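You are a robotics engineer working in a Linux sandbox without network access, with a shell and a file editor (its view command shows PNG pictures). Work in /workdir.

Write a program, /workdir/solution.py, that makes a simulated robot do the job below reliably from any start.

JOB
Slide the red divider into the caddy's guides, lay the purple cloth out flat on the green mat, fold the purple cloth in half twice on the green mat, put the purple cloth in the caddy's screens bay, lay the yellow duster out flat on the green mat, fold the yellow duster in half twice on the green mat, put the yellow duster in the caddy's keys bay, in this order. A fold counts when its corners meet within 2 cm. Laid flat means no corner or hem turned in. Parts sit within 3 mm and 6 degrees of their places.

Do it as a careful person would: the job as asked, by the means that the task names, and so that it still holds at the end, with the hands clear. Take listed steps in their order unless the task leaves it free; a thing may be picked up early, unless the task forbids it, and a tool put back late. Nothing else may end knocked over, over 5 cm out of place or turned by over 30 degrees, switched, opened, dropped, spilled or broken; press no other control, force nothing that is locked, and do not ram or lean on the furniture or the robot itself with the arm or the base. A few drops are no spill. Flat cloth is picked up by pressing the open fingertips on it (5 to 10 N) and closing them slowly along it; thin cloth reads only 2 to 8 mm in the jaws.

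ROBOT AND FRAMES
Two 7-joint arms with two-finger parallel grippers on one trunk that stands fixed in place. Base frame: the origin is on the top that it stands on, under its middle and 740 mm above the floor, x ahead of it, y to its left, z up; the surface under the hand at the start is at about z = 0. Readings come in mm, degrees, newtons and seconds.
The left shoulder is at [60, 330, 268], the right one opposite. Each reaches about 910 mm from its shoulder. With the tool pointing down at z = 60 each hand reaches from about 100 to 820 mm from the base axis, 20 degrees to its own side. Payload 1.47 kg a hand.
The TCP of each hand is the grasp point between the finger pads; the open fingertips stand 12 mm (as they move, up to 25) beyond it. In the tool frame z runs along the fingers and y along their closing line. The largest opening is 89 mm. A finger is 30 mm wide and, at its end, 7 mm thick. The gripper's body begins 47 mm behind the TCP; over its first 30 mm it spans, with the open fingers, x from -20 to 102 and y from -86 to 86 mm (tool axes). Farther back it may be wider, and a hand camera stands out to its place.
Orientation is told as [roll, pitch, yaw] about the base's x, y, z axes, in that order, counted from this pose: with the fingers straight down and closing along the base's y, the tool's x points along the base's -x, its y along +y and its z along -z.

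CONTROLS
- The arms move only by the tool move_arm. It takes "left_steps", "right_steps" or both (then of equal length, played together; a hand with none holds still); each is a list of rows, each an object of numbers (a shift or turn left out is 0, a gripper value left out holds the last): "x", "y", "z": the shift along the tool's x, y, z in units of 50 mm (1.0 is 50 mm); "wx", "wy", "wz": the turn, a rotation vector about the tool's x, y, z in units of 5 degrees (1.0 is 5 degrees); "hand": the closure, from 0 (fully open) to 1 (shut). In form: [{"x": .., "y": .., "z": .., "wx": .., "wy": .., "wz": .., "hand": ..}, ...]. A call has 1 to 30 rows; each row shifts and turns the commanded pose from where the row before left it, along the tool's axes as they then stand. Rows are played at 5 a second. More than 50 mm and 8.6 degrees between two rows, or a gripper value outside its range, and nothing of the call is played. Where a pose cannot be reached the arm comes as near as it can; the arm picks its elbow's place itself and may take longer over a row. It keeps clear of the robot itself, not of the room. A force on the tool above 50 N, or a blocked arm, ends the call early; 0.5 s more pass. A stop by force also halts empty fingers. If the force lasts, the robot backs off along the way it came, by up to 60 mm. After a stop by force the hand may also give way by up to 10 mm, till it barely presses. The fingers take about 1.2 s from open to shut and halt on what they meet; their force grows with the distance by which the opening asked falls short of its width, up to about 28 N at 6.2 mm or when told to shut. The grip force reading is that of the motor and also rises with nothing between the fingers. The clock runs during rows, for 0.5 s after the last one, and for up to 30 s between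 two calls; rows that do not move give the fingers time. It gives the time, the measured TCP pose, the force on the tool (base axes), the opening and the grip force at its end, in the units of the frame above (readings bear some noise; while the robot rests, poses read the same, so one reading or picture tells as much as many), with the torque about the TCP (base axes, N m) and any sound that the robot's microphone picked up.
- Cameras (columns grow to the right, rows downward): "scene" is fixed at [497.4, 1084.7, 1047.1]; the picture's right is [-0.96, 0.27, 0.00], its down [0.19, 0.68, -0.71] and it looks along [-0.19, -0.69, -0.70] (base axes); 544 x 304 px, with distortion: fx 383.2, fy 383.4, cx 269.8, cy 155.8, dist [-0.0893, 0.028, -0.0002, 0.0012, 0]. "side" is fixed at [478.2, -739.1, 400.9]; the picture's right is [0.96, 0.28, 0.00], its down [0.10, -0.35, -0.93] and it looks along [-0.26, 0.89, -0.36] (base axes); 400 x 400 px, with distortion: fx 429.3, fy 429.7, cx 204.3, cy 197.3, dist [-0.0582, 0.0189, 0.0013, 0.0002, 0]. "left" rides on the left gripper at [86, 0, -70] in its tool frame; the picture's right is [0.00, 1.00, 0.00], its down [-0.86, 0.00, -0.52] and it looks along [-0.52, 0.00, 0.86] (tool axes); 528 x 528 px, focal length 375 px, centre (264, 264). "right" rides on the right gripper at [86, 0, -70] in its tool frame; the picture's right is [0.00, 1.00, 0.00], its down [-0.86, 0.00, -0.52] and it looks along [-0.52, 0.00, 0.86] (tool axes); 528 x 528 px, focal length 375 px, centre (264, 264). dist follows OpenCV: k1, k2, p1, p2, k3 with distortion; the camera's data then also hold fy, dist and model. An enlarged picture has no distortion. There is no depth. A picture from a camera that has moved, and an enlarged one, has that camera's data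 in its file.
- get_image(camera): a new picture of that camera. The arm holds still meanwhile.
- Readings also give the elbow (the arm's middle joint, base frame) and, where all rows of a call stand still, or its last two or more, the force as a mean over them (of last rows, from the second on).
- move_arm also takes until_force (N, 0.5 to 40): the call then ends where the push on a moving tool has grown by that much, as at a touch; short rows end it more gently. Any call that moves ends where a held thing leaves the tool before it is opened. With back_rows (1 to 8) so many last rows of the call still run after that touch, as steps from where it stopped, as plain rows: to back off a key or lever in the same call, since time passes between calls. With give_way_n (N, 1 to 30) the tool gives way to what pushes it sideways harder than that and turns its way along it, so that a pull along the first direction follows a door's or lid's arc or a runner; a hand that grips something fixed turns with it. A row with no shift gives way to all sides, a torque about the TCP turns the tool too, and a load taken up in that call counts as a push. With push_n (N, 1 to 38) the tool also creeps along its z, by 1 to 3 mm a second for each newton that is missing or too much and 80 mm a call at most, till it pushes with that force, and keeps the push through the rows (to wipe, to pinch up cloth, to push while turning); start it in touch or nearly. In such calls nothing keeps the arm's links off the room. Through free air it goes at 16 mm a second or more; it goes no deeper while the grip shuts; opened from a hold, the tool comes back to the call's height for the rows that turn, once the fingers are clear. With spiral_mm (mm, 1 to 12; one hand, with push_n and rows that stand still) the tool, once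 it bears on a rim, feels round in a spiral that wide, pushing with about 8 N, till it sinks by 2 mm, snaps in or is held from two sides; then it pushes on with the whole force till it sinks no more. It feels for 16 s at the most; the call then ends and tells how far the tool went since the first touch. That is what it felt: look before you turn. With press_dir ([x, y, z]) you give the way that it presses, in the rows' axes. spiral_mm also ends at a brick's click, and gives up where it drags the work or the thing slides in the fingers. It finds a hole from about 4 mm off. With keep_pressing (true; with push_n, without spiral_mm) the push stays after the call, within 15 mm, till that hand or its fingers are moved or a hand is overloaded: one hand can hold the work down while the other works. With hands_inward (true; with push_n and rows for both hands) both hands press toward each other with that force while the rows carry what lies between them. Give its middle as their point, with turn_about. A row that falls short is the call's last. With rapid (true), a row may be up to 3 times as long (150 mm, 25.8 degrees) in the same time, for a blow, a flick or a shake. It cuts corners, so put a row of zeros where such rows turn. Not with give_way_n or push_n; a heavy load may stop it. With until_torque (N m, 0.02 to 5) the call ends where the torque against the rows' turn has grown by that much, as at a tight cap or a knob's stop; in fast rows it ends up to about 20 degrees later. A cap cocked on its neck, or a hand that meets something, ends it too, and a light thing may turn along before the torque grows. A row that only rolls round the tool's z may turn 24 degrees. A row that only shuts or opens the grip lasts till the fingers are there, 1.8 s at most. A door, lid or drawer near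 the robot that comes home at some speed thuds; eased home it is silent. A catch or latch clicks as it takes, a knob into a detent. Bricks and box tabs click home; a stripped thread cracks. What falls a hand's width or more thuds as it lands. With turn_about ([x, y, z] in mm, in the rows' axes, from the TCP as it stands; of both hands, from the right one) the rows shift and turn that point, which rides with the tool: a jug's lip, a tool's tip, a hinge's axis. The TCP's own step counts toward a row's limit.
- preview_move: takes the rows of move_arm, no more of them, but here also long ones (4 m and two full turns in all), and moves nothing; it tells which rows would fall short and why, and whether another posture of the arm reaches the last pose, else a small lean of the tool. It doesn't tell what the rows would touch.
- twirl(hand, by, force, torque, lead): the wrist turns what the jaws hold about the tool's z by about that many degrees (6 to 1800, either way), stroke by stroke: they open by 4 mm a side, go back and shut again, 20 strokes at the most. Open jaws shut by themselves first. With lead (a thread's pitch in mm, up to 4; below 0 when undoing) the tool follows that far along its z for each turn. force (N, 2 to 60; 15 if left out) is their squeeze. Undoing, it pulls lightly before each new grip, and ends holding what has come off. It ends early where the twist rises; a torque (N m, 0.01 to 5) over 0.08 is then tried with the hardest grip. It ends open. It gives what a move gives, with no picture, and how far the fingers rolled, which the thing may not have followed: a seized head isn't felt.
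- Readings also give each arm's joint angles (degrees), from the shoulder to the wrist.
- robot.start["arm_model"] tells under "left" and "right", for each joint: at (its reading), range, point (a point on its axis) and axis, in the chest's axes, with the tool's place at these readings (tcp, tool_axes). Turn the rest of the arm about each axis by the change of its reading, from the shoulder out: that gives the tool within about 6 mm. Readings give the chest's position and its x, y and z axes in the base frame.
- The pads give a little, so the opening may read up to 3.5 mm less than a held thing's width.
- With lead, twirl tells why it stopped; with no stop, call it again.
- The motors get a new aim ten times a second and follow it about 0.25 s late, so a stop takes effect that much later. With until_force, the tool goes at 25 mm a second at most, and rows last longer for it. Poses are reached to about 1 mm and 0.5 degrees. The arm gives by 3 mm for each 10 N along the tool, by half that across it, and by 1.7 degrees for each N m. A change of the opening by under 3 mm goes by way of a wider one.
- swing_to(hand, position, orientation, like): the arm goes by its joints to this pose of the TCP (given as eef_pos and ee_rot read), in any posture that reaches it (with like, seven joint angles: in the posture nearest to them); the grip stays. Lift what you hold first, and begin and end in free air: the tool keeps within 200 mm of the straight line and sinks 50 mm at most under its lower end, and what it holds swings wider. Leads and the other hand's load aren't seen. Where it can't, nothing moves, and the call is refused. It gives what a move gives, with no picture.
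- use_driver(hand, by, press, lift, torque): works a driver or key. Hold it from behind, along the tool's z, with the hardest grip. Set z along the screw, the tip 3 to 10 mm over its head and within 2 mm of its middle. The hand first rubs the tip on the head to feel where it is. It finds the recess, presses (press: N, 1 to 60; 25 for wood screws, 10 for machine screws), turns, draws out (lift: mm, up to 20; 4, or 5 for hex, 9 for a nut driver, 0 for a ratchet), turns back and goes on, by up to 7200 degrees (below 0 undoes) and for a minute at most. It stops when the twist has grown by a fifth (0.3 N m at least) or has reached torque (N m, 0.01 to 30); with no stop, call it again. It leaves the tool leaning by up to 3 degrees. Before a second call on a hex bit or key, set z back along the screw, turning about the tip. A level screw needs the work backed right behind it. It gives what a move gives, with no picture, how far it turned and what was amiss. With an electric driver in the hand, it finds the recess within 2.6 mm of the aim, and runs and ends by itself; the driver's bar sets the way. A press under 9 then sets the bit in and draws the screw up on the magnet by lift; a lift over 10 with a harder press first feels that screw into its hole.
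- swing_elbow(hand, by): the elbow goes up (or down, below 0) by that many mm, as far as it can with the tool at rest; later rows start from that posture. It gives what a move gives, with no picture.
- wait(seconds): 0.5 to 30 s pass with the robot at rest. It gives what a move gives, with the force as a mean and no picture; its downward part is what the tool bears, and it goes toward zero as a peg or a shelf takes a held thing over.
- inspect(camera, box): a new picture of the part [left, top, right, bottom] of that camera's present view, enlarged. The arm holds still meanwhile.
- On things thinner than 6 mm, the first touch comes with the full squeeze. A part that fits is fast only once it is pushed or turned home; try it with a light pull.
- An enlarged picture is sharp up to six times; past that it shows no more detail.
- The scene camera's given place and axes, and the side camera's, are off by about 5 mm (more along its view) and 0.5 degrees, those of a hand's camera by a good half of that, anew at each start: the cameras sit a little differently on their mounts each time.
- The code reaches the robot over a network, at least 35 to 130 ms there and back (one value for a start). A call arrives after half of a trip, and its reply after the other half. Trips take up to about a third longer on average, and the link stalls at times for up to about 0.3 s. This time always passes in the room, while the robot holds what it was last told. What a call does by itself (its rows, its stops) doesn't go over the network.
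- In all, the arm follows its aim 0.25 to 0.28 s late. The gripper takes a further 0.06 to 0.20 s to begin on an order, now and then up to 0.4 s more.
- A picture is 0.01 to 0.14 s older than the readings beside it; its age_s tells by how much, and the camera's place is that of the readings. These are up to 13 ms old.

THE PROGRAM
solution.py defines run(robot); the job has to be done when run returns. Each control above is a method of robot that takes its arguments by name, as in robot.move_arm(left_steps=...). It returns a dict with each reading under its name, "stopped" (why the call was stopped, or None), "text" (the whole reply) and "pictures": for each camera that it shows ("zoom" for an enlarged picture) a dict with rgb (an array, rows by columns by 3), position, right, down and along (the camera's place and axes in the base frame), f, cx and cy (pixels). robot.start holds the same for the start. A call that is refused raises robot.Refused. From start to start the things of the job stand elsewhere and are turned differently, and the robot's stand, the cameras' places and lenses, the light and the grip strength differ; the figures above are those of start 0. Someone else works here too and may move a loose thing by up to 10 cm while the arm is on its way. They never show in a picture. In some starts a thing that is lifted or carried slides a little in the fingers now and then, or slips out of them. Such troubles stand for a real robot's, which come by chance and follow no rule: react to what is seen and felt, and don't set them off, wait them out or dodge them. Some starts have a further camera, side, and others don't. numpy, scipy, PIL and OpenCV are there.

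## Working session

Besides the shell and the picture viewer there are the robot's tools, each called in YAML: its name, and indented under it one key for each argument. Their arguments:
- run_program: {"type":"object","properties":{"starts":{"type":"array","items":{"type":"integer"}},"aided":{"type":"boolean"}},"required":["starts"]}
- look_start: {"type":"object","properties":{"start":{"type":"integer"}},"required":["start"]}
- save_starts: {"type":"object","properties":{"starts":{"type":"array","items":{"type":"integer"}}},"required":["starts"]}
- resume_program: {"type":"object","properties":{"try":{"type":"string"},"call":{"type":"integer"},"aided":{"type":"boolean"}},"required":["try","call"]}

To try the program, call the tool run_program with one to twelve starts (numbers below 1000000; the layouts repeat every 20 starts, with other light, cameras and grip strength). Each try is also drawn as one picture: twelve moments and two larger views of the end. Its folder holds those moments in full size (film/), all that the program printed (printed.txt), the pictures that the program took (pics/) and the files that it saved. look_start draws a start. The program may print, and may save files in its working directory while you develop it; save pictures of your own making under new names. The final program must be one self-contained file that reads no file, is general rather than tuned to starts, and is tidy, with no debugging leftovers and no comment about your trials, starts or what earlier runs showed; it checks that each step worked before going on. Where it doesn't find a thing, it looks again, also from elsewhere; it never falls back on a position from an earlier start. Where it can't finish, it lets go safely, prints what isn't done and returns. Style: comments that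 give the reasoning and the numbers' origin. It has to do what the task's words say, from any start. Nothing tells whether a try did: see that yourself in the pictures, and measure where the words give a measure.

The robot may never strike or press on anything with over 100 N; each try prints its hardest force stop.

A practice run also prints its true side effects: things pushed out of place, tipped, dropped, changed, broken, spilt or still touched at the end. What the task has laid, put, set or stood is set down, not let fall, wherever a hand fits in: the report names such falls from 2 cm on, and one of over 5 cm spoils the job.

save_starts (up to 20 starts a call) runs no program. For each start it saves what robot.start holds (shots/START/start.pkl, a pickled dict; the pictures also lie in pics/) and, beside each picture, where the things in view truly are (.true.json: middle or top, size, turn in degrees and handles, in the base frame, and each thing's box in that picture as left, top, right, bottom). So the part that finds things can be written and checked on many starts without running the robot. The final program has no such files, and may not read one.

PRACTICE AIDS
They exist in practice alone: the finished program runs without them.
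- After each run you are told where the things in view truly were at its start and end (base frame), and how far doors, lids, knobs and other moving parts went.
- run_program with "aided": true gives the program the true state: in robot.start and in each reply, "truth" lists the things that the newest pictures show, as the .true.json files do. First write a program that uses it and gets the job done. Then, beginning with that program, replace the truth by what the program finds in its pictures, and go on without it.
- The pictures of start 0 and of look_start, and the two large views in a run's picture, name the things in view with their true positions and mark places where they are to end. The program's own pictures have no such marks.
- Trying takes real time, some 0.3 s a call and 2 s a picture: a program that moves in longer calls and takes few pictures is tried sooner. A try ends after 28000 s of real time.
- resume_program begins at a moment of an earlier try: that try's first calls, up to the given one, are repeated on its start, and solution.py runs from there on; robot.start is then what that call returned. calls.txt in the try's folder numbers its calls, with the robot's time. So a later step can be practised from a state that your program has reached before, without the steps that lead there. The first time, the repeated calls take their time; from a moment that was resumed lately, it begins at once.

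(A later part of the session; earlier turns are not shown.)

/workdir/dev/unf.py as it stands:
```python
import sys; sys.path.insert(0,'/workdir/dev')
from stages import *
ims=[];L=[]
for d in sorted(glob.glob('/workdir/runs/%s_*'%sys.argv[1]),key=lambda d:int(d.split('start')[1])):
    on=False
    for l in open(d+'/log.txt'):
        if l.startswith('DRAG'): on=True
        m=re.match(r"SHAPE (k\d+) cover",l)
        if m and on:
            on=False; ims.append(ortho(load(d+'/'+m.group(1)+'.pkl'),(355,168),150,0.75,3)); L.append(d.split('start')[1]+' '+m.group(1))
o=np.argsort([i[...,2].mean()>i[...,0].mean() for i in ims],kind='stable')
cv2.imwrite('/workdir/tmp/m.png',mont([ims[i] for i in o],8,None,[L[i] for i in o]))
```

run_program:
  starts: [0,1,2,3,4,5,6,7,8,9,10,11]
  aided: true

```text
start 0: the program ran to its end; ended at 691 s after 292 calls; force stops 0; side effects: none; picture: runs/048_start0/film.png
truly, at the start (base frame, mm): red divider middle [303.0, -27.0, 34.0], turned -1.0 degrees; purple cloth middle [249.0, 497.0, 20.0], its own corners [[263.0, 506.0, 1.0], [242.0, 410.0, 1.0], [243.0, 420.0, 2.0], [193.0, 580.0, 1.0]], 21% lying open; green mat top [320.0, 190.0, 2.0], turned 90.0 degrees; caddy's screens bay top [240.0, -165.0, 4.0], turned -90.0 degrees; yellow duster middle [456.0, 494.0, 20.0], its own corners [[497.0, 484.0, 1.0], [463.0, 382.0, 1.0], [393.0, 466.0, 38.0], [493.0, 584.0, 1.0]], 28% lying open; caddy's keys bay top [420.0, -165.0, 4.0], turned -90.0 degrees; divider stand middle [303.0, -27.0, 11.0], turned -1.0 degrees; cleaning caddy middle [330.0, -165.0, 23.0], turned -90.0 degrees
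truly, at the end (base frame, mm): red divider middle [331.0, -166.0, 33.0], turned 90.0 degrees; purple cloth middle [236.0, -160.0, 9.0], its own corners [[165.0, -109.0, 13.0], [172.0, -98.0, 5.0], [158.0, -115.0, 16.0], [198.0, -150.0, 7.0]], 25% lying open; green mat top [320.0, 190.0, 2.0], turned 90.0 degrees; caddy's screens bay top [240.0, -165.0, 4.0], turned -90.0 degrees; yellow duster middle [419.0, -151.0, 8.0], its own corners [[360.0, -92.0, 6.0], [361.0, -87.0, 17.0], [358.0, -90.0, 17.0], [361.0, -94.0, 5.0]], 24% lying open; caddy's keys bay top [420.0, -165.0, 4.0], turned -90.0 degrees; cleaning caddy middle [330.0, -165.0, 23.0], turned -90.0 degrees; divider stand middle [303.0, -28.0, 11.0], turned -1.0 degrees; lead plug middle [260.0, -408.0, 7.0], turned 0.0 degrees; lead plug middle [296.0, -428.0, 7.0], turned 0.0 degrees; lead plug middle [188.0, -398.0, 7.0], turned 0.0 degrees

start 1: the program ran to its end; ended at 687 s after 301 calls; force stops 0; side effects: none; picture: runs/048_start1/film.png
truly, at the start (base frame, mm): red divider middle [203.0, -25.0, 34.0], turned -8.0 degrees; purple cloth middle [248.0, 497.0, 20.0], its own corners [[263.0, 506.0, 1.0], [242.0, 410.0, 1.0], [242.0, 420.0, 2.0], [193.0, 580.0, 1.0]], 21% lying open; green mat top [320.0, 190.0, 2.0], turned 90.0 degrees; caddy's screens bay top [240.0, -165.0, 4.0], turned -90.0 degrees; yellow duster middle [456.0, 494.0, 20.0], its own corners [[497.0, 484.0, 1.0], [463.0, 382.0, 1.0], [393.0, 466.0, 38.0], [493.0, 584.0, 1.0]], 28% lying open; caddy's keys bay top [420.0, -165.0, 4.0], turned -90.0 degrees; divider stand middle [203.0, -25.0, 11.0], turned -8.0 degrees; cleaning caddy middle [330.0, -165.0, 23.0], turned -90.0 degrees
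truly, at the end (base frame, mm): red divider middle [330.0, -166.0, 33.0], turned 90.0 degrees; purple cloth middle [239.0, -158.0, 8.0], its own corners [[180.0, -96.0, 10.0], [177.0, -106.0, 5.0], [178.0, -113.0, 21.0], [180.0, -91.0, 12.0]], 26% lying open; green mat top [320.0, 190.0, 2.0], turned 90.0 degrees; caddy's screens bay top [240.0, -165.0, 4.0], turned -90.0 degrees; yellow duster middle [429.0, -148.0, 10.0], its own corners [[391.0, -79.0, 22.0], [380.0, -89.0, 10.0], [368.0, -89.0, 20.0], [409.0, -79.0, 36.0]], 27% lying open; caddy's keys bay top [420.0, -165.0, 4.0], turned -90.0 degrees; cleaning caddy middle [330.0, -165.0, 23.0], turned -90.0 degrees; divider stand middle [203.0, -25.0, 11.0], turned -8.0 degrees; lead plug middle [260.0, -408.0, 7.0], turned 0.0 degrees; lead plug middle [296.0, -428.0, 7.0], turned 0.0 degrees

start 2: the program ran to its end; ended at 630 s after 287 calls; force stops 0; side effects: none; picture: runs/048_start2/film.png
truly, at the start (base frame, mm): red divider middle [270.0, -32.0, 34.0], turned -4.0 degrees; purple cloth middle [249.0, 497.0, 20.0], its own corners [[263.0, 506.0, 1.0], [242.0, 410.0, 1.0], [243.0, 420.0, 2.0], [193.0, 580.0, 1.0]], 21% lying open; green mat top [320.0, 190.0, 2.0], turned 90.0 degrees; caddy's screens bay top [240.0, -165.0, 4.0], turned -90.0 degrees; yellow duster middle [456.0, 494.0, 20.0], its own corners [[497.0, 484.0, 1.0], [463.0, 382.0, 1.0], [393.0, 466.0, 38.0], [493.0, 584.0, 1.0]], 28% lying open; caddy's keys bay top [420.0, -165.0, 4.0], turned -90.0 degrees; divider stand middle [270.0, -32.0, 11.0], turned -4.0 degrees; cleaning caddy middle [330.0, -165.0, 23.0], turned -90.0 degrees
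truly, at the end (base frame, mm): red divider middle [331.0, -165.0, 33.0], turned 90.0 degrees; purple cloth middle [246.0, -106.0, 27.0], its own corners [[352.0, -11.0, 7.0], [211.0, -9.0, 20.0], [154.0, -212.0, 5.0], [180.0, -79.0, 45.0]], 39% lying open; green mat top [320.0, 190.0, 2.0], turned 90.0 degrees; caddy's screens bay top [240.0, -165.0, 4.0], turned -90.0 degrees; yellow duster middle [419.0, -155.0, 9.0], its own corners [[375.0, -88.0, 5.0], [359.0, -90.0, 12.0], [357.0, -92.0, 14.0], [349.0, -111.0, 5.0]], 27% lying open; caddy's keys bay top [420.0, -165.0, 4.0], turned -90.0 degrees; cleaning caddy middle [330.0, -165.0, 23.0], turned -90.0 degrees; divider stand middle [270.0, -32.0, 11.0], turned -4.0 degrees; lead plug middle [260.0, -408.0, 7.0], turned 0.0 degrees; lead plug middle [296.0, -428.0, 7.0], turned 0.0 degrees; lead plug middle [188.0, -398.0, 7.0], turned 0.0 degrees

start 3: the program ran to its end; ended at 659 s after 280 calls; force stops 0; side effects: none; picture: runs/048_start3/film.png
truly, at the start (base frame, mm): red divider middle [307.0, -29.0, 34.0], turned 1.0 degrees; purple cloth middle [248.0, 497.0, 20.0], its own corners [[263.0, 506.0, 1.0], [242.0, 410.0, 1.0], [242.0, 420.0, 2.0], [193.0, 580.0, 1.0]], 21% lying open; green mat top [320.0, 190.0, 2.0], turned 90.0 degrees; caddy's screens bay top [240.0, -165.0, 4.0], turned -90.0 degrees; yellow duster middle [456.0, 494.0, 20.0], its own corners [[497.0, 484.0, 1.0], [463.0, 382.0, 1.0], [393.0, 466.0, 38.0], [493.0, 584.0, 1.0]], 28% lying open; caddy's keys bay top [420.0, -165.0, 4.0], turned -90.0 degrees; divider stand middle [307.0, -29.0, 11.0], turned 1.0 degrees; cleaning caddy middle [330.0, -165.0, 23.0], turned -90.0 degrees
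truly, at the end (base frame, mm): red divider middle [331.0, -166.0, 33.0], turned 90.0 degrees; purple cloth middle [241.0, -151.0, 7.0], its own corners [[188.0, -88.0, 10.0], [187.0, -91.0, 8.0], [180.0, -97.0, 23.0], [182.0, -86.0, 14.0]], 26% lying open; green mat top [320.0, 190.0, 2.0], turned 90.0 degrees; caddy's screens bay top [241.0, -165.0, 4.0], turned -90.0 degrees; yellow duster middle [350.0, 167.0, 4.0], its own corners [[222.0, 43.0, 7.0], [230.0, 290.0, 9.0], [476.0, 293.0, 7.0], [469.0, 38.0, 15.0]], 97% lying open; caddy's keys bay top [421.0, -165.0, 4.0], turned -90.0 degrees; divider stand middle [307.0, -29.0, 11.0], turned 1.0 degrees; cleaning caddy middle [331.0, -165.0, 23.0], turned -90.0 degrees

start 4: the program ran to its end; ended at 700 s after 307 calls; force stops 1, the hardest at 50 N; side effects: none; picture: runs/048_start4/film.png
truly, at the start (base frame, mm): red divider middle [227.0, -31.0, 34.0], turned 3.0 degrees; purple cloth middle [249.0, 497.0, 20.0], its own corners [[263.0, 506.0, 1.0], [242.0, 410.0, 1.0], [243.0, 420.0, 2.0], [193.0, 580.0, 1.0]], 21% lying open; green mat top [320.0, 190.0, 2.0], turned 90.0 degrees; caddy's screens bay top [240.0, -165.0, 4.0], turned -90.0 degrees; yellow duster middle [456.0, 494.0, 20.0], its own corners [[497.0, 484.0, 1.0], [463.0, 382.0, 1.0], [393.0, 466.0, 38.0], [493.0, 584.0, 1.0]], 28% lying open; caddy's keys bay top [420.0, -165.0, 4.0], turned -90.0 degrees; divider stand middle [227.0, -31.0, 11.0], turned 3.0 degrees; cleaning caddy middle [330.0, -165.0, 23.0], turned -90.0 degrees
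truly, at the end (base frame, mm): red divider middle [329.0, -161.0, 33.0], turned 89.0 degrees; purple cloth middle [242.0, -155.0, 7.0], its own corners [[187.0, -90.0, 8.0], [188.0, -92.0, 5.0], [183.0, -105.0, 23.0], [183.0, -93.0, 14.0]], 26% lying open; green mat top [320.0, 190.0, 2.0], turned 90.0 degrees; caddy's screens bay top [239.0, -161.0, 4.0], turned -91.0 degrees; yellow duster middle [419.0, -148.0, 8.0], its own corners [[363.0, -85.0, 5.0], [360.0, -85.0, 17.0], [359.0, -87.0, 18.0], [360.0, -95.0, 5.0]], 27% lying open; caddy's keys bay top [419.0, -163.0, 4.0], turned -91.0 degrees; cleaning caddy middle [329.0, -162.0, 23.0], turned -91.0 degrees; divider stand middle [227.0, -31.0, 11.0], turned 3.0 degrees; lead plug middle [260.0, -408.0, 7.0], turned 0.0 degrees; lead plug middle [296.0, -428.0, 7.0], turned 0.0 degrees

start 5: the program ran to its end; ended at 637 s after 271 calls; force stops 0; side effects: none; picture: runs/048_start5/film.png
truly, at the start (base frame, mm): red divider middle [286.0, -30.0, 34.0], turned -1.0 degrees; purple cloth middle [248.0, 497.0, 20.0], its own corners [[263.0, 506.0, 1.0], [242.0, 410.0, 1.0], [242.0, 420.0, 2.0], [193.0, 580.0, 1.0]], 21% lying open; green mat top [320.0, 190.0, 2.0], turned 90.0 degrees; caddy's screens bay top [240.0, -165.0, 4.0], turned -90.0 degrees; yellow duster middle [456.0, 494.0, 20.0], its own corners [[497.0, 484.0, 1.0], [463.0, 382.0, 1.0], [393.0, 466.0, 38.0], [493.0, 584.0, 1.0]], 28% lying open; caddy's keys bay top [420.0, -165.0, 4.0], turned -90.0 degrees; divider stand middle [286.0, -30.0, 11.0], turned -1.0 degrees; cleaning caddy middle [330.0, -165.0, 23.0], turned -90.0 degrees
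truly, at the end (base frame, mm): red divider middle [330.0, -165.0, 33.0], turned 90.0 degrees; purple cloth middle [254.0, -138.0, 19.0], its own corners [[320.0, -40.0, 23.0], [197.0, -78.0, 46.0], [153.0, -184.0, 5.0], [194.0, -78.0, 5.0]], 35% lying open; green mat top [320.0, 190.0, 2.0], turned 90.0 degrees; caddy's screens bay top [240.0, -165.0, 4.0], turned -90.0 degrees; yellow duster middle [360.0, 165.0, 6.0], its own corners [[475.0, 39.0, 3.0], [461.0, 241.0, 15.0], [255.0, 291.0, 3.0], [235.0, 46.0, 3.0]], 87% lying open; caddy's keys bay top [420.0, -165.0, 4.0], turned -90.0 degrees; divider stand middle [286.0, -30.0, 11.0], turned -1.0 degrees; cleaning caddy middle [330.0, -165.0, 23.0], turned -90.0 degrees

start 6: the program ran to its end; ended at 688 s after 295 calls; force stops 0; side effects: none; picture: runs/048_start6/film.png
truly, at the start (base frame, mm): red divider middle [260.0, -25.0, 34.0], turned -7.0 degrees; purple cloth middle [249.0, 497.0, 20.0], its own corners [[263.0, 506.0, 1.0], [242.0, 410.0, 1.0], [243.0, 420.0, 2.0], [193.0, 580.0, 1.0]], 21% lying open; green mat top [320.0, 190.0, 2.0], turned 90.0 degrees; caddy's screens bay top [240.0, -165.0, 4.0], turned -90.0 degrees; yellow duster middle [456.0, 494.0, 20.0], its own corners [[497.0, 484.0, 1.0], [463.0, 382.0, 1.0], [393.0, 466.0, 38.0], [493.0, 584.0, 1.0]], 28% lying open; caddy's keys bay top [420.0, -165.0, 4.0], turned -90.0 degrees; divider stand middle [260.0, -25.0, 11.0], turned -7.0 degrees; cleaning caddy middle [330.0, -165.0, 23.0], turned -90.0 degrees
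truly, at the end (base frame, mm): red divider middle [329.0, -165.0, 33.0], turned 90.0 degrees; purple cloth middle [239.0, -155.0, 7.0], its own corners [[183.0, -95.0, 9.0], [181.0, -95.0, 5.0], [178.0, -97.0, 19.0], [179.0, -91.0, 14.0]], 26% lying open; green mat top [320.0, 190.0, 2.0], turned 90.0 degrees; caddy's screens bay top [240.0, -165.0, 4.0], turned -90.0 degrees; yellow duster middle [412.0, -160.0, 8.0], its own corners [[351.0, -106.0, 8.0], [368.0, -108.0, 15.0], [332.0, -118.0, 18.0], [348.0, -104.0, 9.0]], 28% lying open; caddy's keys bay top [420.0, -165.0, 4.0], turned -90.0 degrees; cleaning caddy middle [330.0, -165.0, 23.0], turned -90.0 degrees; divider stand middle [260.0, -25.0, 11.0], turned -7.0 degrees; lead plug middle [260.0, -408.0, 7.0], turned 0.0 degrees; lead plug middle [296.0, -428.0, 7.0], turned 0.0 degrees; lead plug middle [188.0, -398.0, 7.0], turned 0.0 degrees

start 7: the program ran to its end; ended at 383 s after 169 calls; force stops 0; side effects: none; picture: runs/048_start7/film.png
truly, at the start (base frame, mm): red divider middle [314.0, -27.0, 34.0], turned -2.0 degrees; purple cloth middle [248.0, 497.0, 20.0], its own corners [[263.0, 506.0, 1.0], [242.0, 410.0, 1.0], [242.0, 420.0, 2.0], [193.0, 580.0, 1.0]], 21% lying open; green mat top [320.0, 190.0, 2.0], turned 90.0 degrees; caddy's screens bay top [240.0, -165.0, 4.0], turned -90.0 degrees; yellow duster middle [456.0, 494.0, 20.0], its own corners [[497.0, 484.0, 1.0], [463.0, 382.0, 1.0], [393.0, 466.0, 38.0], [493.0, 584.0, 1.0]], 28% lying open; caddy's keys bay top [420.0, -165.0, 4.0], turned -90.0 degrees; divider stand middle [314.0, -27.0, 11.0], turned -2.0 degrees; cleaning caddy middle [330.0, -165.0, 23.0], turned -90.0 degrees
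truly, at the end (base frame, mm): red divider middle [330.0, -165.0, 33.0], turned 90.0 degrees; purple cloth middle [349.0, 170.0, 4.0], its own corners [[475.0, 42.0, 3.0], [478.0, 288.0, 5.0], [226.0, 299.0, 3.0], [229.0, 51.0, 27.0]], 97% lying open; green mat top [320.0, 190.0, 2.0], turned 90.0 degrees; caddy's screens bay top [241.0, -165.0, 4.0], turned -90.0 degrees; yellow duster middle [456.0, 494.0, 20.0], its own corners [[497.0, 484.0, 1.0], [463.0, 382.0, 1.0], [393.0, 466.0, 38.0], [493.0, 584.0, 1.0]], 28% lying open; caddy's keys bay top [421.0, -165.0, 4.0], turned -90.0 degrees; divider stand middle [314.0, -28.0, 11.0], turned -1.0 degrees; cleaning caddy middle [331.0, -165.0, 23.0], turned -90.0 degrees

start 8: the program ran to its end; ended at 586 s after 265 calls; force stops 0; side effects: none; picture: runs/048_start8/film.png
truly, at the start (base frame, mm): red divider middle [296.0, -26.0, 34.0], turned -5.0 degrees; purple cloth middle [249.0, 497.0, 20.0], its own corners [[263.0, 506.0, 1.0], [242.0, 410.0, 1.0], [243.0, 420.0, 2.0], [193.0, 580.0, 1.0]], 21% lying open; green mat top [320.0, 190.0, 2.0], turned 90.0 degrees; caddy's screens bay top [240.0, -165.0, 4.0], turned -90.0 degrees; yellow duster middle [456.0, 494.0, 20.0], its own corners [[497.0, 484.0, 1.0], [463.0, 382.0, 1.0], [393.0, 466.0, 38.0], [493.0, 584.0, 1.0]], 28% lying open; caddy's keys bay top [420.0, -165.0, 4.0], turned -90.0 degrees; divider stand middle [296.0, -26.0, 11.0], turned -5.0 degrees; cleaning caddy middle [330.0, -165.0, 23.0], turned -90.0 degrees
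truly, at the end (base frame, mm): red divider middle [331.0, -164.0, 33.0], turned 90.0 degrees; purple cloth middle [239.0, -156.0, 9.0], its own corners [[170.0, -111.0, 5.0], [183.0, -91.0, 14.0], [174.0, -102.0, 11.0], [171.0, -109.0, 5.0]], 25% lying open; green mat top [320.0, 190.0, 2.0], turned 90.0 degrees; caddy's screens bay top [240.0, -165.0, 4.0], turned -90.0 degrees; yellow duster middle [415.0, -152.0, 9.0], its own corners [[349.0, -101.0, 5.0], [356.0, -97.0, 5.0], [353.0, -96.0, 5.0], [353.0, -100.0, 19.0]], 25% lying open; caddy's keys bay top [420.0, -165.0, 4.0], turned -90.0 degrees; cleaning caddy middle [330.0, -165.0, 23.0], turned -90.0 degrees; divider stand middle [296.0, -27.0, 11.0], turned -4.0 degrees; lead plug middle [260.0, -408.0, 7.0], turned 0.0 degrees; lead plug middle [296.0, -428.0, 7.0], turned 0.0 degrees; lead plug middle [188.0, -398.0, 7.0], turned 0.0 degrees

start 9: the program ran to its end; ended at 622 s after 289 calls; force stops 0; side effects: none; picture: runs/048_start9/film.png
truly, at the start (base frame, mm): red divider middle [292.0, -31.0, 34.0], turned 5.0 degrees; purple cloth middle [249.0, 497.0, 20.0], its own corners [[263.0, 506.0, 1.0], [242.0, 410.0, 1.0], [243.0, 420.0, 2.0], [193.0, 580.0, 1.0]], 21% lying open; green mat top [320.0, 190.0, 2.0], turned 90.0 degrees; caddy's screens bay top [240.0, -165.0, 4.0], turned -90.0 degrees; yellow duster middle [456.0, 494.0, 20.0], its own corners [[497.0, 484.0, 1.0], [463.0, 382.0, 1.0], [393.0, 466.0, 38.0], [493.0, 584.0, 1.0]], 28% lying open; caddy's keys bay top [420.0, -165.0, 4.0], turned -90.0 degrees; divider stand middle [292.0, -31.0, 11.0], turned 5.0 degrees; cleaning caddy middle [330.0, -165.0, 23.0], turned -90.0 degrees
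truly, at the end (base frame, mm): red divider middle [330.0, -165.0, 33.0], turned 90.0 degrees; purple cloth middle [242.0, -151.0, 7.0], its own corners [[188.0, -87.0, 9.0], [187.0, -91.0, 5.0], [183.0, -89.0, 19.0], [184.0, -86.0, 11.0]], 26% lying open; green mat top [320.0, 190.0, 2.0], turned 90.0 degrees; caddy's screens bay top [240.0, -165.0, 4.0], turned -90.0 degrees; yellow duster middle [418.0, -161.0, 8.0], its own corners [[352.0, -119.0, 5.0], [358.0, -92.0, 13.0], [354.0, -104.0, 19.0], [354.0, -118.0, 5.0]], 27% lying open; caddy's keys bay top [420.0, -165.0, 4.0], turned -90.0 degrees; cleaning caddy middle [330.0, -165.0, 23.0], turned -90.0 degrees; divider stand middle [292.0, -31.0, 11.0], turned 5.0 degrees; lead plug middle [260.0, -408.0, 7.0], turned 0.0 degrees; lead plug middle [296.0, -428.0, 7.0], turned 0.0 degrees; lead plug middle [188.0, -398.0, 7.0], turned 0.0 degrees

start 10: the program ran to its end; ended at 618 s after 270 calls; force stops 0; side effects: none; picture: runs/048_start10/film.png
truly, at the start (base frame, mm): red divider middle [285.0, -29.0, 34.0], turned -6.0 degrees; purple cloth middle [248.0, 497.0, 20.0], its own corners [[263.0, 506.0, 1.0], [242.0, 410.0, 1.0], [242.0, 420.0, 2.0], [193.0, 580.0, 1.0]], 21% lying open; green mat top [320.0, 190.0, 2.0], turned 90.0 degrees; caddy's screens bay top [240.0, -165.0, 4.0], turned -90.0 degrees; yellow duster middle [456.0, 494.0, 20.0], its own corners [[497.0, 484.0, 1.0], [463.0, 382.0, 1.0], [393.0, 466.0, 38.0], [493.0, 584.0, 1.0]], 28% lying open; caddy's keys bay top [420.0, -165.0, 4.0], turned -90.0 degrees; divider stand middle [285.0, -29.0, 11.0], turned -6.0 degrees; cleaning caddy middle [330.0, -165.0, 23.0], turned -90.0 degrees
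truly, at the end (base frame, mm): red divider middle [330.0, -166.0, 33.0], turned 91.0 degrees; purple cloth middle [243.0, -156.0, 8.0], its own corners [[179.0, -99.0, 5.0], [199.0, -92.0, 14.0], [181.0, -105.0, 7.0], [181.0, -89.0, 5.0]], 26% lying open; green mat top [320.0, 190.0, 2.0], turned 90.0 degrees; caddy's screens bay top [240.0, -165.0, 4.0], turned -90.0 degrees; yellow duster middle [376.0, 242.0, 7.0], its own corners [[333.0, 325.0, 3.0], [342.0, 327.0, 15.0], [282.0, 173.0, 3.0], [325.0, 314.0, 5.0]], 34% lying open; caddy's keys bay top [420.0, -165.0, 4.0], turned -90.0 degrees; cleaning caddy middle [330.0, -165.0, 23.0], turned -90.0 degrees; divider stand middle [285.0, -29.0, 11.0], turned -5.0 degrees; lead plug middle [260.0, -408.0, 7.0], turned 0.0 degrees; lead plug middle [296.0, -428.0, 7.0], turned 0.0 degrees; lead plug middle [188.0, -398.0, 7.0], turned 0.0 degrees; lead plug middle [224.0, -448.0, 7.0], turned 0.0 degrees

start 11: the program ran to its end; ended at 378 s after 202 calls; force stops 1, the hardest at 70 N; side effects: screen cloth is still touched; picture: runs/048_start11/film.png
truly, at the start (base frame, mm): red divider middle [230.0, -26.0, 34.0], turned -6.0 degrees; purple cloth middle [249.0, 497.0, 20.0], its own corners [[263.0, 506.0, 1.0], [242.0, 410.0, 1.0], [243.0, 420.0, 2.0], [193.0, 580.0, 1.0]], 21% lying open; green mat top [320.0, 190.0, 2.0], turned 90.0 degrees; caddy's screens bay top [240.0, -165.0, 4.0], turned -90.0 degrees; yellow duster middle [456.0, 494.0, 20.0], its own corners [[497.0, 484.0, 1.0], [463.0, 382.0, 1.0], [393.0, 466.0, 38.0], [493.0, 584.0, 1.0]], 28% lying open; divider stand middle [230.0, -26.0, 11.0], turned -6.0 degrees; cleaning caddy middle [330.0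, -165.0, 23.0], turned -90.0 degrees
truly, at the end (base frame, mm): red divider middle [330.0, -166.0, 33.0], turned 90.0 degrees; purple cloth middle [215.0, -582.0, 159.0], its own corners [[211.0, -597.0, 94.0], [210.0, -580.0, 320.0], [191.0, -562.0, 114.0], [257.0, -589.0, 1.0]], 15% lying open; green mat top [320.0, 190.0, 2.0], turned 90.0 degrees; yellow duster middle [456.0, 494.0, 20.0], its own corners [[497.0, 484.0, 1.0], [463.0, 382.0, 1.0], [393.0, 466.0, 38.0], [493.0, 584.0, 1.0]], 28% lying open; test rig middle [410.0, -650.0, 43.0], turned -90.0 degrees; lead plug middle [224.0, -448.0, 7.0], turned 0.0 degrees; lead plug middle [296.0, -428.0, 7.0], turned 0.0 degrees; lead plug middle [260.0, -408.0, 7.0], turned 0.0 degrees; lead plug middle [188.0, -398.0, 7.0], turned 0.0 degrees; wiring chart middle [581.0, -650.0, 133.0], turned -90.0 degrees
```

```bash
cd /workdir; python3 dev/sum.py 048; python3 dev/unf.py 048; tail -32 runs/048_start11/log.txt | cut -c1-260
```

```text
0 C s p 0 25.0 D S335 part !#82 S210 S212 S205 i i i FLAT F1:38 (55) i i i F2:56 (73) ST:58 | 70 30.0 D S328 part S198 S207 S209 i i !#236 i FLAT F1:1 (23) i i i F2:21 (21) ST:13 | T1400
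1 C s p 35 25.0 D x S335 part S209 S215 S195 i i i FLAT F1:14 (25) i i i F2:25 (34) ST:23 | 0 34.0 D S322 part S180 S180 jam10 >10 jam10 >10 S198 i i i FLAT F1:21 jam6 >5 (37) i i i F2:37 (59) ST:45 | T1469
2 C s p p p p 70 25.0 D S335 part S213 S226 FLAT F1:4 jam10 >10 jam10 >10 (161) i i i F2:160 (273) ST:282 | 35 34.0 D S328 part S203 S206 jam8 >6 jam6 >2 S220 i i i FLAT F1:22 (38) i i i F2:36 (58) ST:34 | T1337
3 C s p 0 30.0 D S335 part S193 S197 S208 i i i FLAT F1:5 jam6 >4 (18) i i i F2:15 (22) ST:17 | 70 34.0 D S335 part !#206 jam7 >3 S198 S208 S208 i i i sm i S209 i i i EXC T1307
4 C s p 35 30.0 D !#54 !#57 D jam7 >7 jam7 >7 S331 part S204 S209 S197 i i i FLAT F1:9 (23) i i i F2:16 (34) ST:22 | 0 28.0 D S335 part S198 S201 S211 i i i FLAT F1:2 (24) i i i F2:23 (25) ST:15 | T1439
5 C s p 70 30.0 D S335 part S214 S227 FLAT F1:4 jam10 >10 jam10 >10 (161) i i i F2:164 (215) ST:221 | 35 28.0 D S326 part S180 S180 S200 i i i sm D S332 part S216 S220 EXC T1376
6 C s p 0 34.0 D S335 part S200 S201 S211 i i i FLAT F1:11 jam6 >4 (17) i i i F2:14 (29) ST:14 | 70 28.0 D jam8 >2 S332 part S193 S207 S206 i i i FLAT F1:29 jam8 >8 jam8 >8 (36) i i i F2:38 (53) ST:37 | T1390
7 C s p 35 34.0 D S335 part jam7 >3 S204 S206 S193 i i i sm i i i i jam7 >2 S208 i i i EXC T738
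8 C s p 70 34.0 D S335 part S210 S220 FLAT F1:5 (20) i i i F2:16 (39) ST:25 | 35 25.0 D S332 part jam7 >2 S194 S197 S198 i i i FLAT F1:8 (78) i i i F2:68 (61) ST:14 | T1210
9 C s p p p p 0 28.0 D S226 S227 S200 i i i FLAT F1:17 (24) i i i F2:15 (30) ST:14 | 70 25.0 D S335 part S202 S208 S195 i i i FLAT !#245 F1:3 (27) i i i F2:26 (43) ST:28 | T1316
10 C s p p p p 35 28.0 D S335 part S219 S224 FLAT F1:20 (30) i i i F2:36 (46) ST:23 | 0 30.0 D S330 part !#196 S207 S209 S194 i !#221 i i FLAT F1:11 jam8 >9 jam9 >10 (174) i i i F2:165 AGAIN EXC T1245
11 C s p p p 70 28.0 D S335 part !#124 EXC T804
  mv#177 6 t=333.9 T=703 r [ 254.2 -365.5  332.1 -180.4  -19.1    0.2] e[ 0.8 -2.5 -3.7] F[-0.7 -0.4 -0.2] o88.6   
  mv#179 7 t=336.7 T=710 r [ 350.3 -142.8  258.4 -147.3   -0.1    0.1] e[ 0.3 -2.8 -1.6] F[-0.2  0.5  0.6] o88.6   
  mv#180 11 t=339.5 T=717 l [312.9 425.  335.3 -78.6   3.5 -18.7] e[ 0.7  2.2 -0.5] F[-0.2 -0.2 -0. ] o88.8   
  mv#182 6 t=341.4 T=721 l [459.9 421.  338.1 -89.5  -0.1 -19. ] e[-0.7 -0.5  2.3] F[ 0.7 -0.2 -0.4] o88.8   
  mv#184 9 t=343.9 T=727 l [ 352.3  518.   256.1 -147.3   -0.2    0.1] e[ 2.3 -2.  -3.9] F[-0.7 -0.2  0.2] o88.8   
  mv#185 8 t=346.8 T=734 r [ 280.  -386.6  335.3 -110.3   -6.7  -17.7] e[ 0.  -1.6 -0.5] F[-0.1 -0.1 -0.3] o88.6   
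  mv#187 12 t=349.9 T=742 r [ 277.4 -495.8  335.5 -180.2  -19.1    0.3] e[-2.5 -0.1 -0.3] F[ 0.1 -0.2 -0.2] o88.6   
  mv#189 14 t=353.4 T=749 r [ 215.1 -522.1  337.9 -270.6    0.2   19.1] e[0.7 0.2 2.1] F[-0.1 -0.2 -0.2] o88.6   
  mv#191 17 t=357.6 T=759 r [ 355.7 -142.1  258.7 -147.4   -0.1    0.2] e[ 5.7 -2.1 -1.3] F[ 0.4 -0.6  0.1] o88.6   
  mv#192 24 t=362.4 T=768 l [ 179.  -174.5  316.  -240.5   -0.5   14.6] e[ 49.6 223.  -19.8] F[-0.4  0.  -1.3] o88.8   SHORT t: 362.4 | left_eef_pos: [179.0, -174.5, 316.0] | left_ee_rot: [6.9, 12.9, 120.3] | left_contact_force: [-0.4, 0.0, -1.3] | left_ft_tor
  mv#194 17 t=367.2 T=779 l [ 354.6  517.6  255.6 -147.     0.1   -0.3] e[ 4.6 -2.4 -4.4] F[ 0.4  0.  -0.8] o88.8   
  mv#195 9 t=369.6 T=785 r [ 440.1 -388.7  333.7 -110.7   -6.9  -17.6] e[ 0.1 -3.7 -2.1] F[-0.  -0.6 -0.1] o88.6   
  mv#197 12 t=372.7 T=792 r [ 444.8 -485.1  337.4 -180.7  -18.9    0.4] e[-1.3  0.8  1.6] F[ 0.3 -0.4  0. ] o88.6   
  mv#199 6 t=374.6 T=796 r [ 319.4 -559.4  338.2 -180.7  -19.     0.4] e[-0.3  4.1  2.4] F[-0.5 -0.2 -0.1] o88.6   
  mv#201 14 t=378.1 T=803 r [ 247.7 -584.6  334.2 -270.6    0.1   19.2] e[ 0.3 -1.3 -1.6] F[-0.3 -0.2 -0.6] o88.6   
EXC Traceback (most recent call last):
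  File "solution.py", line 1344, in run
    try: dev_run(Proxy(robot))
         ~~~~~~~^^^^^^^^^^^^^^
  File "solution.py", line 1363, in dev_run
    Cloth(B, colour, colour).put_away(end); log("DONE")
    ~~~~~~~~~~~~~~~~~~~~~~~~~~~~~~~~~^^^^^
  File "solution.py", line 1276, in put_away
    strip = self.first_fold(self.spread(spot))
                            ~~~~~~~~~~~^^^^^^
  File "solution.py", line 1164, in spread
    shape = self.find(spot)
  File "solution.py", line 913, in find
    raise Unfinished(f"the {self.name} is not to be seen")
<run_path>.Unfinished: the purple is not to be seen

END real 804.3
```

View /workdir/tmp/m.png

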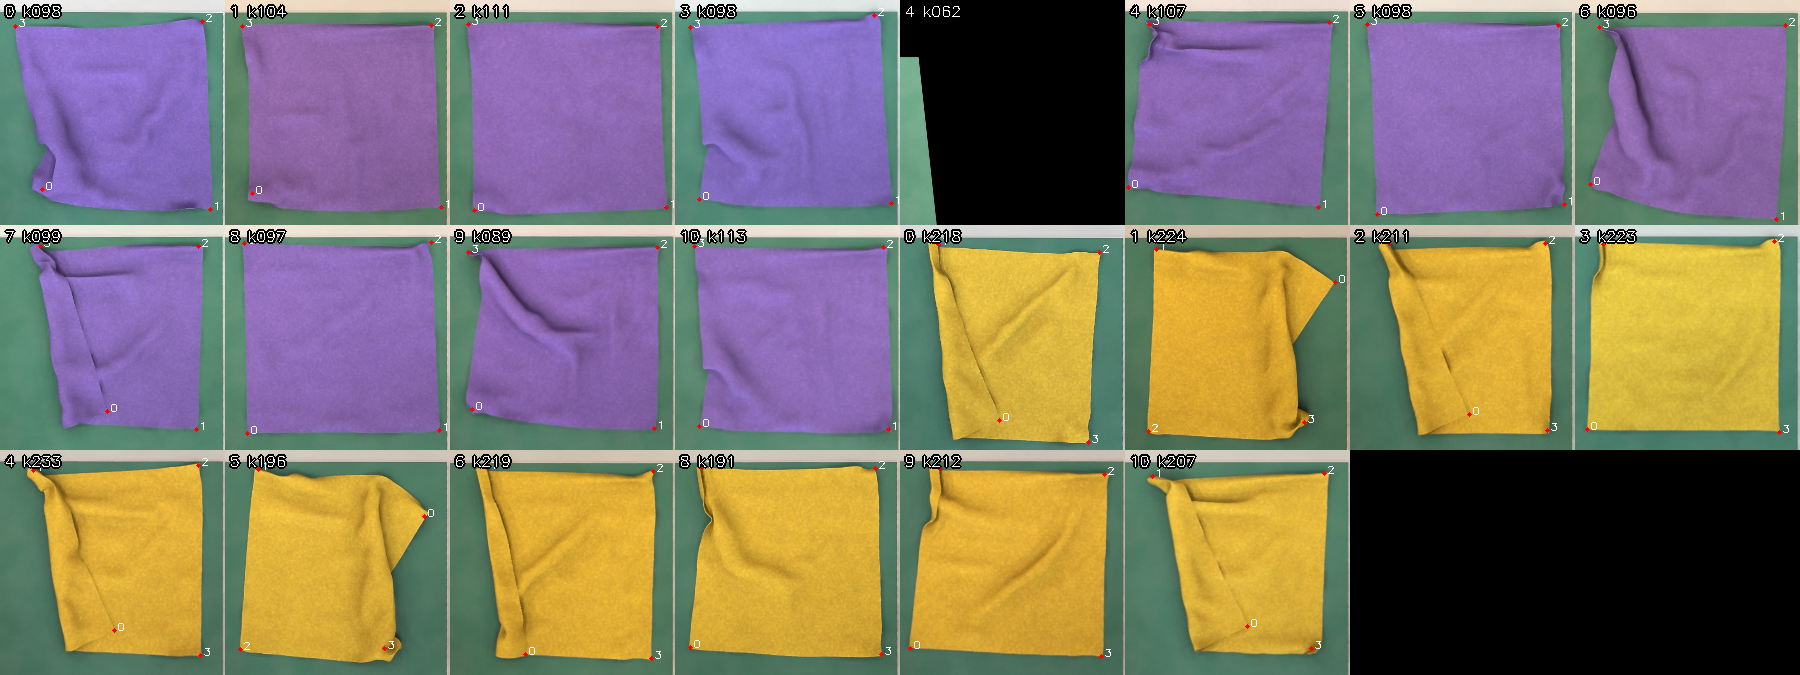

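```bash
cd /workdir && grep -n "NOTE part" runs/048_start11/log.txt; awk '/NOTE part/{f=1} f' runs/048_start11/log.txt | head -34 | cut -c1-330; grep -B6 -A3 "mv#54" runs/048_start4/log.txt | cut -c1-300;  grep "mv#57" runs/048_start4/log.txt | cut -c1-300; grep -h STOP runs/048_*/log.txt | grep -v "by as much" | cut -c1-330
```

```text
97:NOTE part
NOTE part
  mv#86 24 t=170.4 T=277 r [ 418.1  171.8   54.2 -271.6   -3.1    0.7] e[19.8 -9.4 11.2] F[0.8 0.2 0.5] o50.3   SHORT t: 170.4 | left_eef_pos: [292.2, 339.4, 35.7] | left_ee_rot: [0.0, -0.1, -90.1] | left_contact_force: [-0.9, -0.2, -0.4] | left_ft_torque: [-0.02, 0.03, 0.03] | left_opening: 1.8 | left_grip_force: 27.7 | left_jo
  mv#87 5 t=172.1 T=282 r [ 393.6  171.6   46.3 -271.6   -3.2    0.6] e[ 0.5 -0.2 -7.9] F[ 0.1 -0.2 -0.6] o50.3 {'push_n': 4}  
  mv#88 2 t=173.1 T=285 r [ 394.4  170.3  100.6 -271.5   -3.1    0.6] e[ 1.3 -1.5  0.6] F[-0.6 -0.5 -0.7] o50.0   
  mv#89 21 t=177.8 T=297 r [ 356.3   75.4  295.7 -125.7   -9.4  -16. ] e[ -8.2   6.  -10.1] F[ -5.4  16.6 -15.9] o84.0   SHORT t: 177.8 | left_eef_pos: [298.6, 335.7, 43.1] | left_ee_rot: [1.3, -1.3, -90.4] | left_contact_force: [5.0, -16.9, 16.1] | left_mean force: [5.14, -16.58, 16.06] | left_ft_torque: [-0.61, -0.23, -0.09] |
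   TRUTH k090 [[327, 132, 73], [377, 55, 288], [401, 174, 108], [299, 350, 31]] open 0.32 top 293.0
SHAPE k090
TRAIL (Edge(place=array([424.6, 198.7]), inward=array([-1. , -0.2])), np.float64(-255.6777061512052), 1)
  mv#91 22 t=183.0 T=311 r [ 425.1  189.6   52.9 -255.7    1.8    0.8] e[ 8.4 -7.1  9.9] F[-0.2 -0.4  0.1] o34.5   SHORT t: 183.0 | left_eef_pos: [292.3, 339.2, 35.5] | left_ee_rot: [0.0, -0.1, -90.1] | left_contact_force: [-0.2, -0.2, 0.6] | left_ft_torque: [0.0, 0.05, 0.0] | left_opening: 1.8 | left_grip_force: 27.4 | left_joi
  mv#92 5 t=184.9 T=316 l [290.4 339.6 108.  -90.1  -0.1   0.1] e[-0.2 -2.9 -2. ] F[0.1 0.4 0.1] o13.5 r [ 426.5  189.3  110.3 -255.7    1.7    0.6] e[ 0.  -0.9  0.3] F[-0.5  1.   0.1] o46.4   
  mv#93 15 t=188.6 T=324 r [ 352.1 -140.9  257.3 -146.5    0.1   -0.2] e[ 2.1 -0.9 -2.7] F[ 0.5  0.1 -0.6] o46.4   
  mv#94 14 t=191.9 T=330 l [ 292.2  161.4  335.9 -180.2  -19.1    0.3] e[ 0.2 -4.1  0.1] F[ 0.1 -0.2  0.1] o88.9   
  mv#96 10 t=195.4 T=338 l [ 352.9  518.7  258.8 -147.     0.2    0.1] e[ 2.9 -1.3 -1.2] F[-1.6 -0.5 -0.5] o88.9   
  mv#97 7 t=197.4 T=343 r [ 323.8  -13.3  335.6 -179.9  -18.8   -0.4] e[-0.1 -0.2 -0.2] F[0.3 0.6 0.3] o88.5   
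  mv#99 6 t=199.3 T=347 r [ 207.2 -127.9  334.6 -179.8  -18.9   -0.4] e[ 1.  -1.6 -1.2] F[-0.6 -0.6 -0.1] o88.5   
  mv#101 6 t=201.3 T=352 r [ 348.5 -137.3  258.3 -146.5    0.6   -0.5] e[-1.5  2.7 -1.7] F[-1.2 -0.1  0.6] o88.5   
  mv#102 11 t=204.8 T=359 l [ 300.9  197.   332.7 -209.7  -16.5    9.7] e[ 1.3  2.7 -3.1] F[ 0.  -0.   0.1] o88.9   
  mv#104 4 t=206.3 T=364 l [ 250.6  217.2  334.9 -210.2  -16.3    9.7] e[ 1.2 -2.3 -0.9] F[-0.5  0.4 -0.3] o88.9   
  mv#106 6 t=208.2 T=369 l [ 405.3  208.1  338.  -199.6  -17.6    6.6] e[ 0.5 -1.2  2.2] F[ 0.5 -0.1 -0.1] o88.9   
  mv#108 9 t=211.4 T=377 l [ 348.9  520.9  256.8 -147.1   -0.     0.2] e[-1.1  0.9 -3.2] F[-0.3 -0.9 -0.2] o88.9   
  mv#109 5 t=213.0 T=381 r [ 256.7 -130.7  333.8 -134.9  -13.1  -13.8] e[-1.9  0.7 -2. ] F[-0.8  0.2 -0.2] o88.5   
  mv#111 8 t=215.5 T=386 r [ 222.2 -215.   337.8 -180.2  -18.9   -0.3] e[0.2 1.4 2. ] F[-0.1 -0.1 -0.1] o88.5   
  mv#113 6 t=217.6 T=391 r [ 350.8 -142.   261.6 -146.5    0.3   -0.3] e[ 0.8 -2.   1.6] F[-0.5  0.5  0.1] o88.5   
  mv#114 20 t=222.3 T=403 l [ 169.5 -192.5  333.8 -262.5   -0.    18. ] e[10.2 51.4 -2. ] F[ 0.3 -0.4  0.6] o88.9   SHORT t: 222.3 | left_eef_pos: [169.5, -192.5, 333.8] | left_ee_rot: [2.4, 17.8, 97.9] | left_contact_force: [0.3, -0.4, 0.6] | left_ft_torque: [0.03, 0.0, -0.04] | left_opening: 88.9 | left_grip_force: 0.0 | left_
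  mv#116 18 t=227.5 T=417 l [ 345.3  519.7  256.  -146.7    0.2   -0.2] e[-4.7 -0.3 -4. ] F[0.6 0.5 0.2] o88.9   
  mv#117 7 t=229.5 T=422 r [ 262.4 -171.7  335.2 -179.9  -19.    -0.1] e[ 1.8 -1.3 -0.6] F[-0.8 -0.2 -0. ] o88.5   
  mv#119 7 t=231.6 T=428 r [ 409.1 -119.9  335.  -149.1  -16.2   -9.9] e[-0.7  0.2 -0.8] F[ 0.7  0.1 -0.2] o88.5   
  mv#121 7 t=233.7 T=434 r [ 303.8 -236.4  336.8 -180.2  -18.8   -0.2] e[-1.1  0.1  1. ] F[-0.3 -0.2 -0.1] o88.5   
  mv#123 6 t=235.7 T=441 r [ 348.2 -140.7  260.2 -146.5   -0.1   -0.3] e[-1.8 -0.7  0.2] F[-0.6 -0.9  0.2] o88.5   
  mv#124 20 t=239.4 T=452 l [ 278.7  -75.7  310.7 -239.6    1.7   19.7] e[ 29.9 160.4 -25.1] F[-1.4 -0.6  0. ] o88.9  STOP stopped in row 16 (right hand): the force on the tool passed its limit at 70 N (the readings are from after the stop) (hand on the other arm); the com SHORT t: 239.4 | left_eef_pos: [278.7, -75.7, 310.7] | l
  mv#126 15 t=243.1 T=465 l [ 261.1  449.1  346.3 -148.7  -16.6  -11.3] e[10.7  0.1 10.5] F[ 0.5  0.6 -0.3] o88.9   SHORT t: 243.1 | left_eef_pos: [261.1, 449.1, 346.3] | left_ee_rot: [-1.1, 20.1, -148.9] | left_contact_force: [-0.1, 0.3, 0.7] | left_mean force: [0.45, 0.6, -0.31] | left_ft_torque: [0.0, -0.01, 0.0] | left_openi
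  mv#128 6 t=245.0 T=472 l [ 407.   459.9  339.5 -159.4  -17.9   -6.7] e[1.8 0.4 3.7] F[0.6 0.4 0.2] o88.9   
  mv#130 4 t=246.5 T=477 l [ 348.9  519.7  255.7 -147.2   -0.3    0.3] e[-1.1 -0.3 -4.3] F[ 0.5  0.7 -0.3] o88.9   
  mv#131 8 t=248.7 T=484 r [ 239.  -355.   307.9 -181.2  -20.6   -7.6] e[ -2.5 -25.  -27.9] F[-0.5 -0.5 -0.1] o88.5   SHORT t: 248.7 | left_eef_pos: [349.5, 519.4, 256.3] | left_ee_rot: [0.2, 0.1, -147.3] | left_contact_force: [-0.8, 0.4, 0.0] | left_mean force: [-0.01, -0.01, 0.19] | left_ft_torque: [-0.02, -0.01, 0.03] | left_
  mv#51 13 t=92.0 T=81 l [ 11.5 872.3 336.4 -90.2  -0.3 -18.9] e[-3.4  0.3  0.6] F[-0.5  0.3  0. ] o89.0   
   TRUTH k052 [[263, 506, 1], [242, 410, 1], [243, 420, 2], [193, 580, 1]] open 0.21 top 54.0
SHAPE k052 cover 0.81 corners [[156, 1063], [-89, 1049], [-95, 840], [147, 834]] sides [245.  208.5 242.2 229. ] missing [20.3  9.7 12.3 14.7] crooked [5.3 5.  6.  6.5]
BARE [(32, [-83.0, 846.0], [141.0, 848.0]), (56, [-83.0, 846.0], [157.0, 900.0]), (32, [149.0, 1043.0], [-83.0, 1041.0])]
   preview 7 right hand would fall short: row 3, 4, 5, 6, 7 (row 3: the arm is stretched; short by 170.0 mm and 6.0 degrees; no clear posture reaches the last pose from here)
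DRAG Edge(place=array([-87.4, 856.6]), inward=array([1. , 0.2])) 91.6
  mv#54 28 t=98.3 T=87 l [-76.  858.7  64.2  91.8  -2.4  -0.1] e[ 3.4  0.8 21.2] F[-0.2  0.7  0.9] o34.2  STOP stopped in row 28 (left hand): the force on the tool passed its limit at 50 N (the readings are from after the stop); the commanded pose is now the me SHORT t: 98.3 | left_eef_pos: [-76.0, 
  mv#55 5 t=100.3 T=90 l [-79.3 858.4 109.6  91.8  -2.4  -0.1] e[-1.4 -0.2 -0.4] F[-0.2  0.1 -0.4] o45.7 r [ 352.2 -140.7  301.5 -146.4    0.2    0.2] e[ 2.2 -0.7 -3.5] F[0.7 0.  0.2] o88.8   
  mv#56 2 t=101.3 T=91 r [ 351.3 -139.6  258.1 -146.3    0.4    0.1] e[ 1.3  0.4 -1.9] F[-0.8  0.8 -0.8] o88.8   
  mv#57 30 t=106.4 T=95 l [152.4 434.3 250.3 -75.  -12.5  -0.3] e[-141.2  268.5  -85.5] F[1.  0.5 0.2] o88.8  STOP stopped in row 23 (left hand): the arm was blocked (arm near the robot's body); the commanded pose is now the measured one SHORT t: 106.4 | left_eef_pos: [152.4, 434.3, 250.3] | left_ee
  mv#57 30 t=106.4 T=95 l [152.4 434.3 250.3 -75.  -12.5  -0.3] e[-141.2  268.5  -85.5] F[1.  0.5 0.2] o88.8  STOP stopped in row 23 (left hand): the arm was blocked (arm near the robot's body); the commanded pose is now the measured one SHORT t: 106.4 | left_eef_pos: [152.4, 434.3, 250.3] | left_ee
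  mv#82 2 t=169.7 T=273 r [ 386.3  191.    54.9 -269.6   -2.2   -1.1] e[  2.1   4.3 -45.1] F[ 1.3 -0.5  5.1] o83.7  STOP stopped in row 2 (right hand): the held thing left the tool; the commanded pose is now the measured one SHORT t: 169.7 | left_eef_pos: [286.9, 343.8, 37.2] | left_ee_rot: [-0.6, 0.0, -89.9] | left_contact_forc
  mv#236 2 t=566.2 T=1129 l [448.  278.8  62.  -90.   -1.8  -0.1] e[  0.7   2.1 -38. ] F[-1.1  0.3  1.1] o56.8 r [ 450.9  156.4   70.3 -270.    -2.3   -1.1] e[  3.8   5.7 -29.7] F[0.7 0.4 2.3] o57.2  STOP stopped in row 2 (left hand): the held thing left the tool; the commanded pose is now the measured one SHORT t: 566.2 | left_
  mv#196 11 t=434.2 T=858 r [ 422.5  188.8   28.2 -227.2    1.     1. ] e[ 2.1  2.1 -3.8] F[1.  0.8 1.1] o12.8 {'push_n': 10} STOP stopped in row 11 (right hand): the held thing left the tool; the commanded pose is now the measured one 
  mv#221 2 t=497.6 T=1013 l [449.  229.   60.4 -90.1  -2.1   0. ] e[  1.6   0.6 -39.6] F[-0.5  0.3 -0.3] o56.6 r [ 448.4  105.    61.6 -270.2   -2.1   -0.4] e[  0.9   2.6 -38.4] F[1.1 0.4 4.3] o56.8  STOP stopped in row 2 (left hand): the held thing left the tool; the commanded pose is now the measured one SHORT t: 497.6 | left_
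  mv#124 20 t=239.4 T=452 l [ 278.7  -75.7  310.7 -239.6    1.7   19.7] e[ 29.9 160.4 -25.1] F[-1.4 -0.6  0. ] o88.9  STOP stopped in row 16 (right hand): the force on the tool passed its limit at 70 N (the readings are from after the stop) (hand on the other arm); the com SHORT t: 239.4 | left_eef_pos: [278.7, -75.7, 310.7] | l
  mv#206 2 t=471.7 T=952 r [ 385.6  207.6   60.8 -270.    -2.3   -1.1] e[  2.3   5.7 -39.2] F[0.9 1.1 4.7] o86.2  STOP stopped in row 2 (right hand): the held thing left the tool; the commanded pose is now the measured one SHORT t: 471.7 | left_eef_pos: [292.8, 345.2, 37.0] | left_ee_rot: [0.0, 0.3, -90.2] | left_contact_force: 
  mv#54 28 t=98.3 T=87 l [-76.  858.7  64.2  91.8  -2.4  -0.1] e[ 3.4  0.8 21.2] F[-0.2  0.7  0.9] o34.2  STOP stopped in row 28 (left hand): the force on the tool passed its limit at 50 N (the readings are from after the stop); the commanded pose is now the me SHORT t: 98.3 | left_eef_pos: [-76.0, 858.7, 64.2] | left_ee_rot: [-
  mv#57 30 t=106.4 T=95 l [152.4 434.3 250.3 -75.  -12.5  -0.3] e[-141.2  268.5  -85.5] F[1.  0.5 0.2] o88.8  STOP stopped in row 23 (left hand): the arm was blocked (arm near the robot's body); the commanded pose is now the measured one SHORT t: 106.4 | left_eef_pos: [152.4, 434.3, 250.3] | left_ee_rot: [12.2, -2.9, -75.3] | le
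  mv#245 5 t=531.7 T=1082 l [348.7 246.2  28.  -89.7   0.2  -0.3] e[ 0.8 -0.2 -0.3] F[-0.1  0.1  6.5] o2.5 r [ 351.5   73.4   28.  -270.5   -0.1   -0.2] e[ 1.3  1.  -0.3] F[-0.7  0.   6.2] o3.8 {'push_n': 6} STOP stopped in row 4 (right hand): the held thing left the tool; the commanded pose is now the measured one 
```

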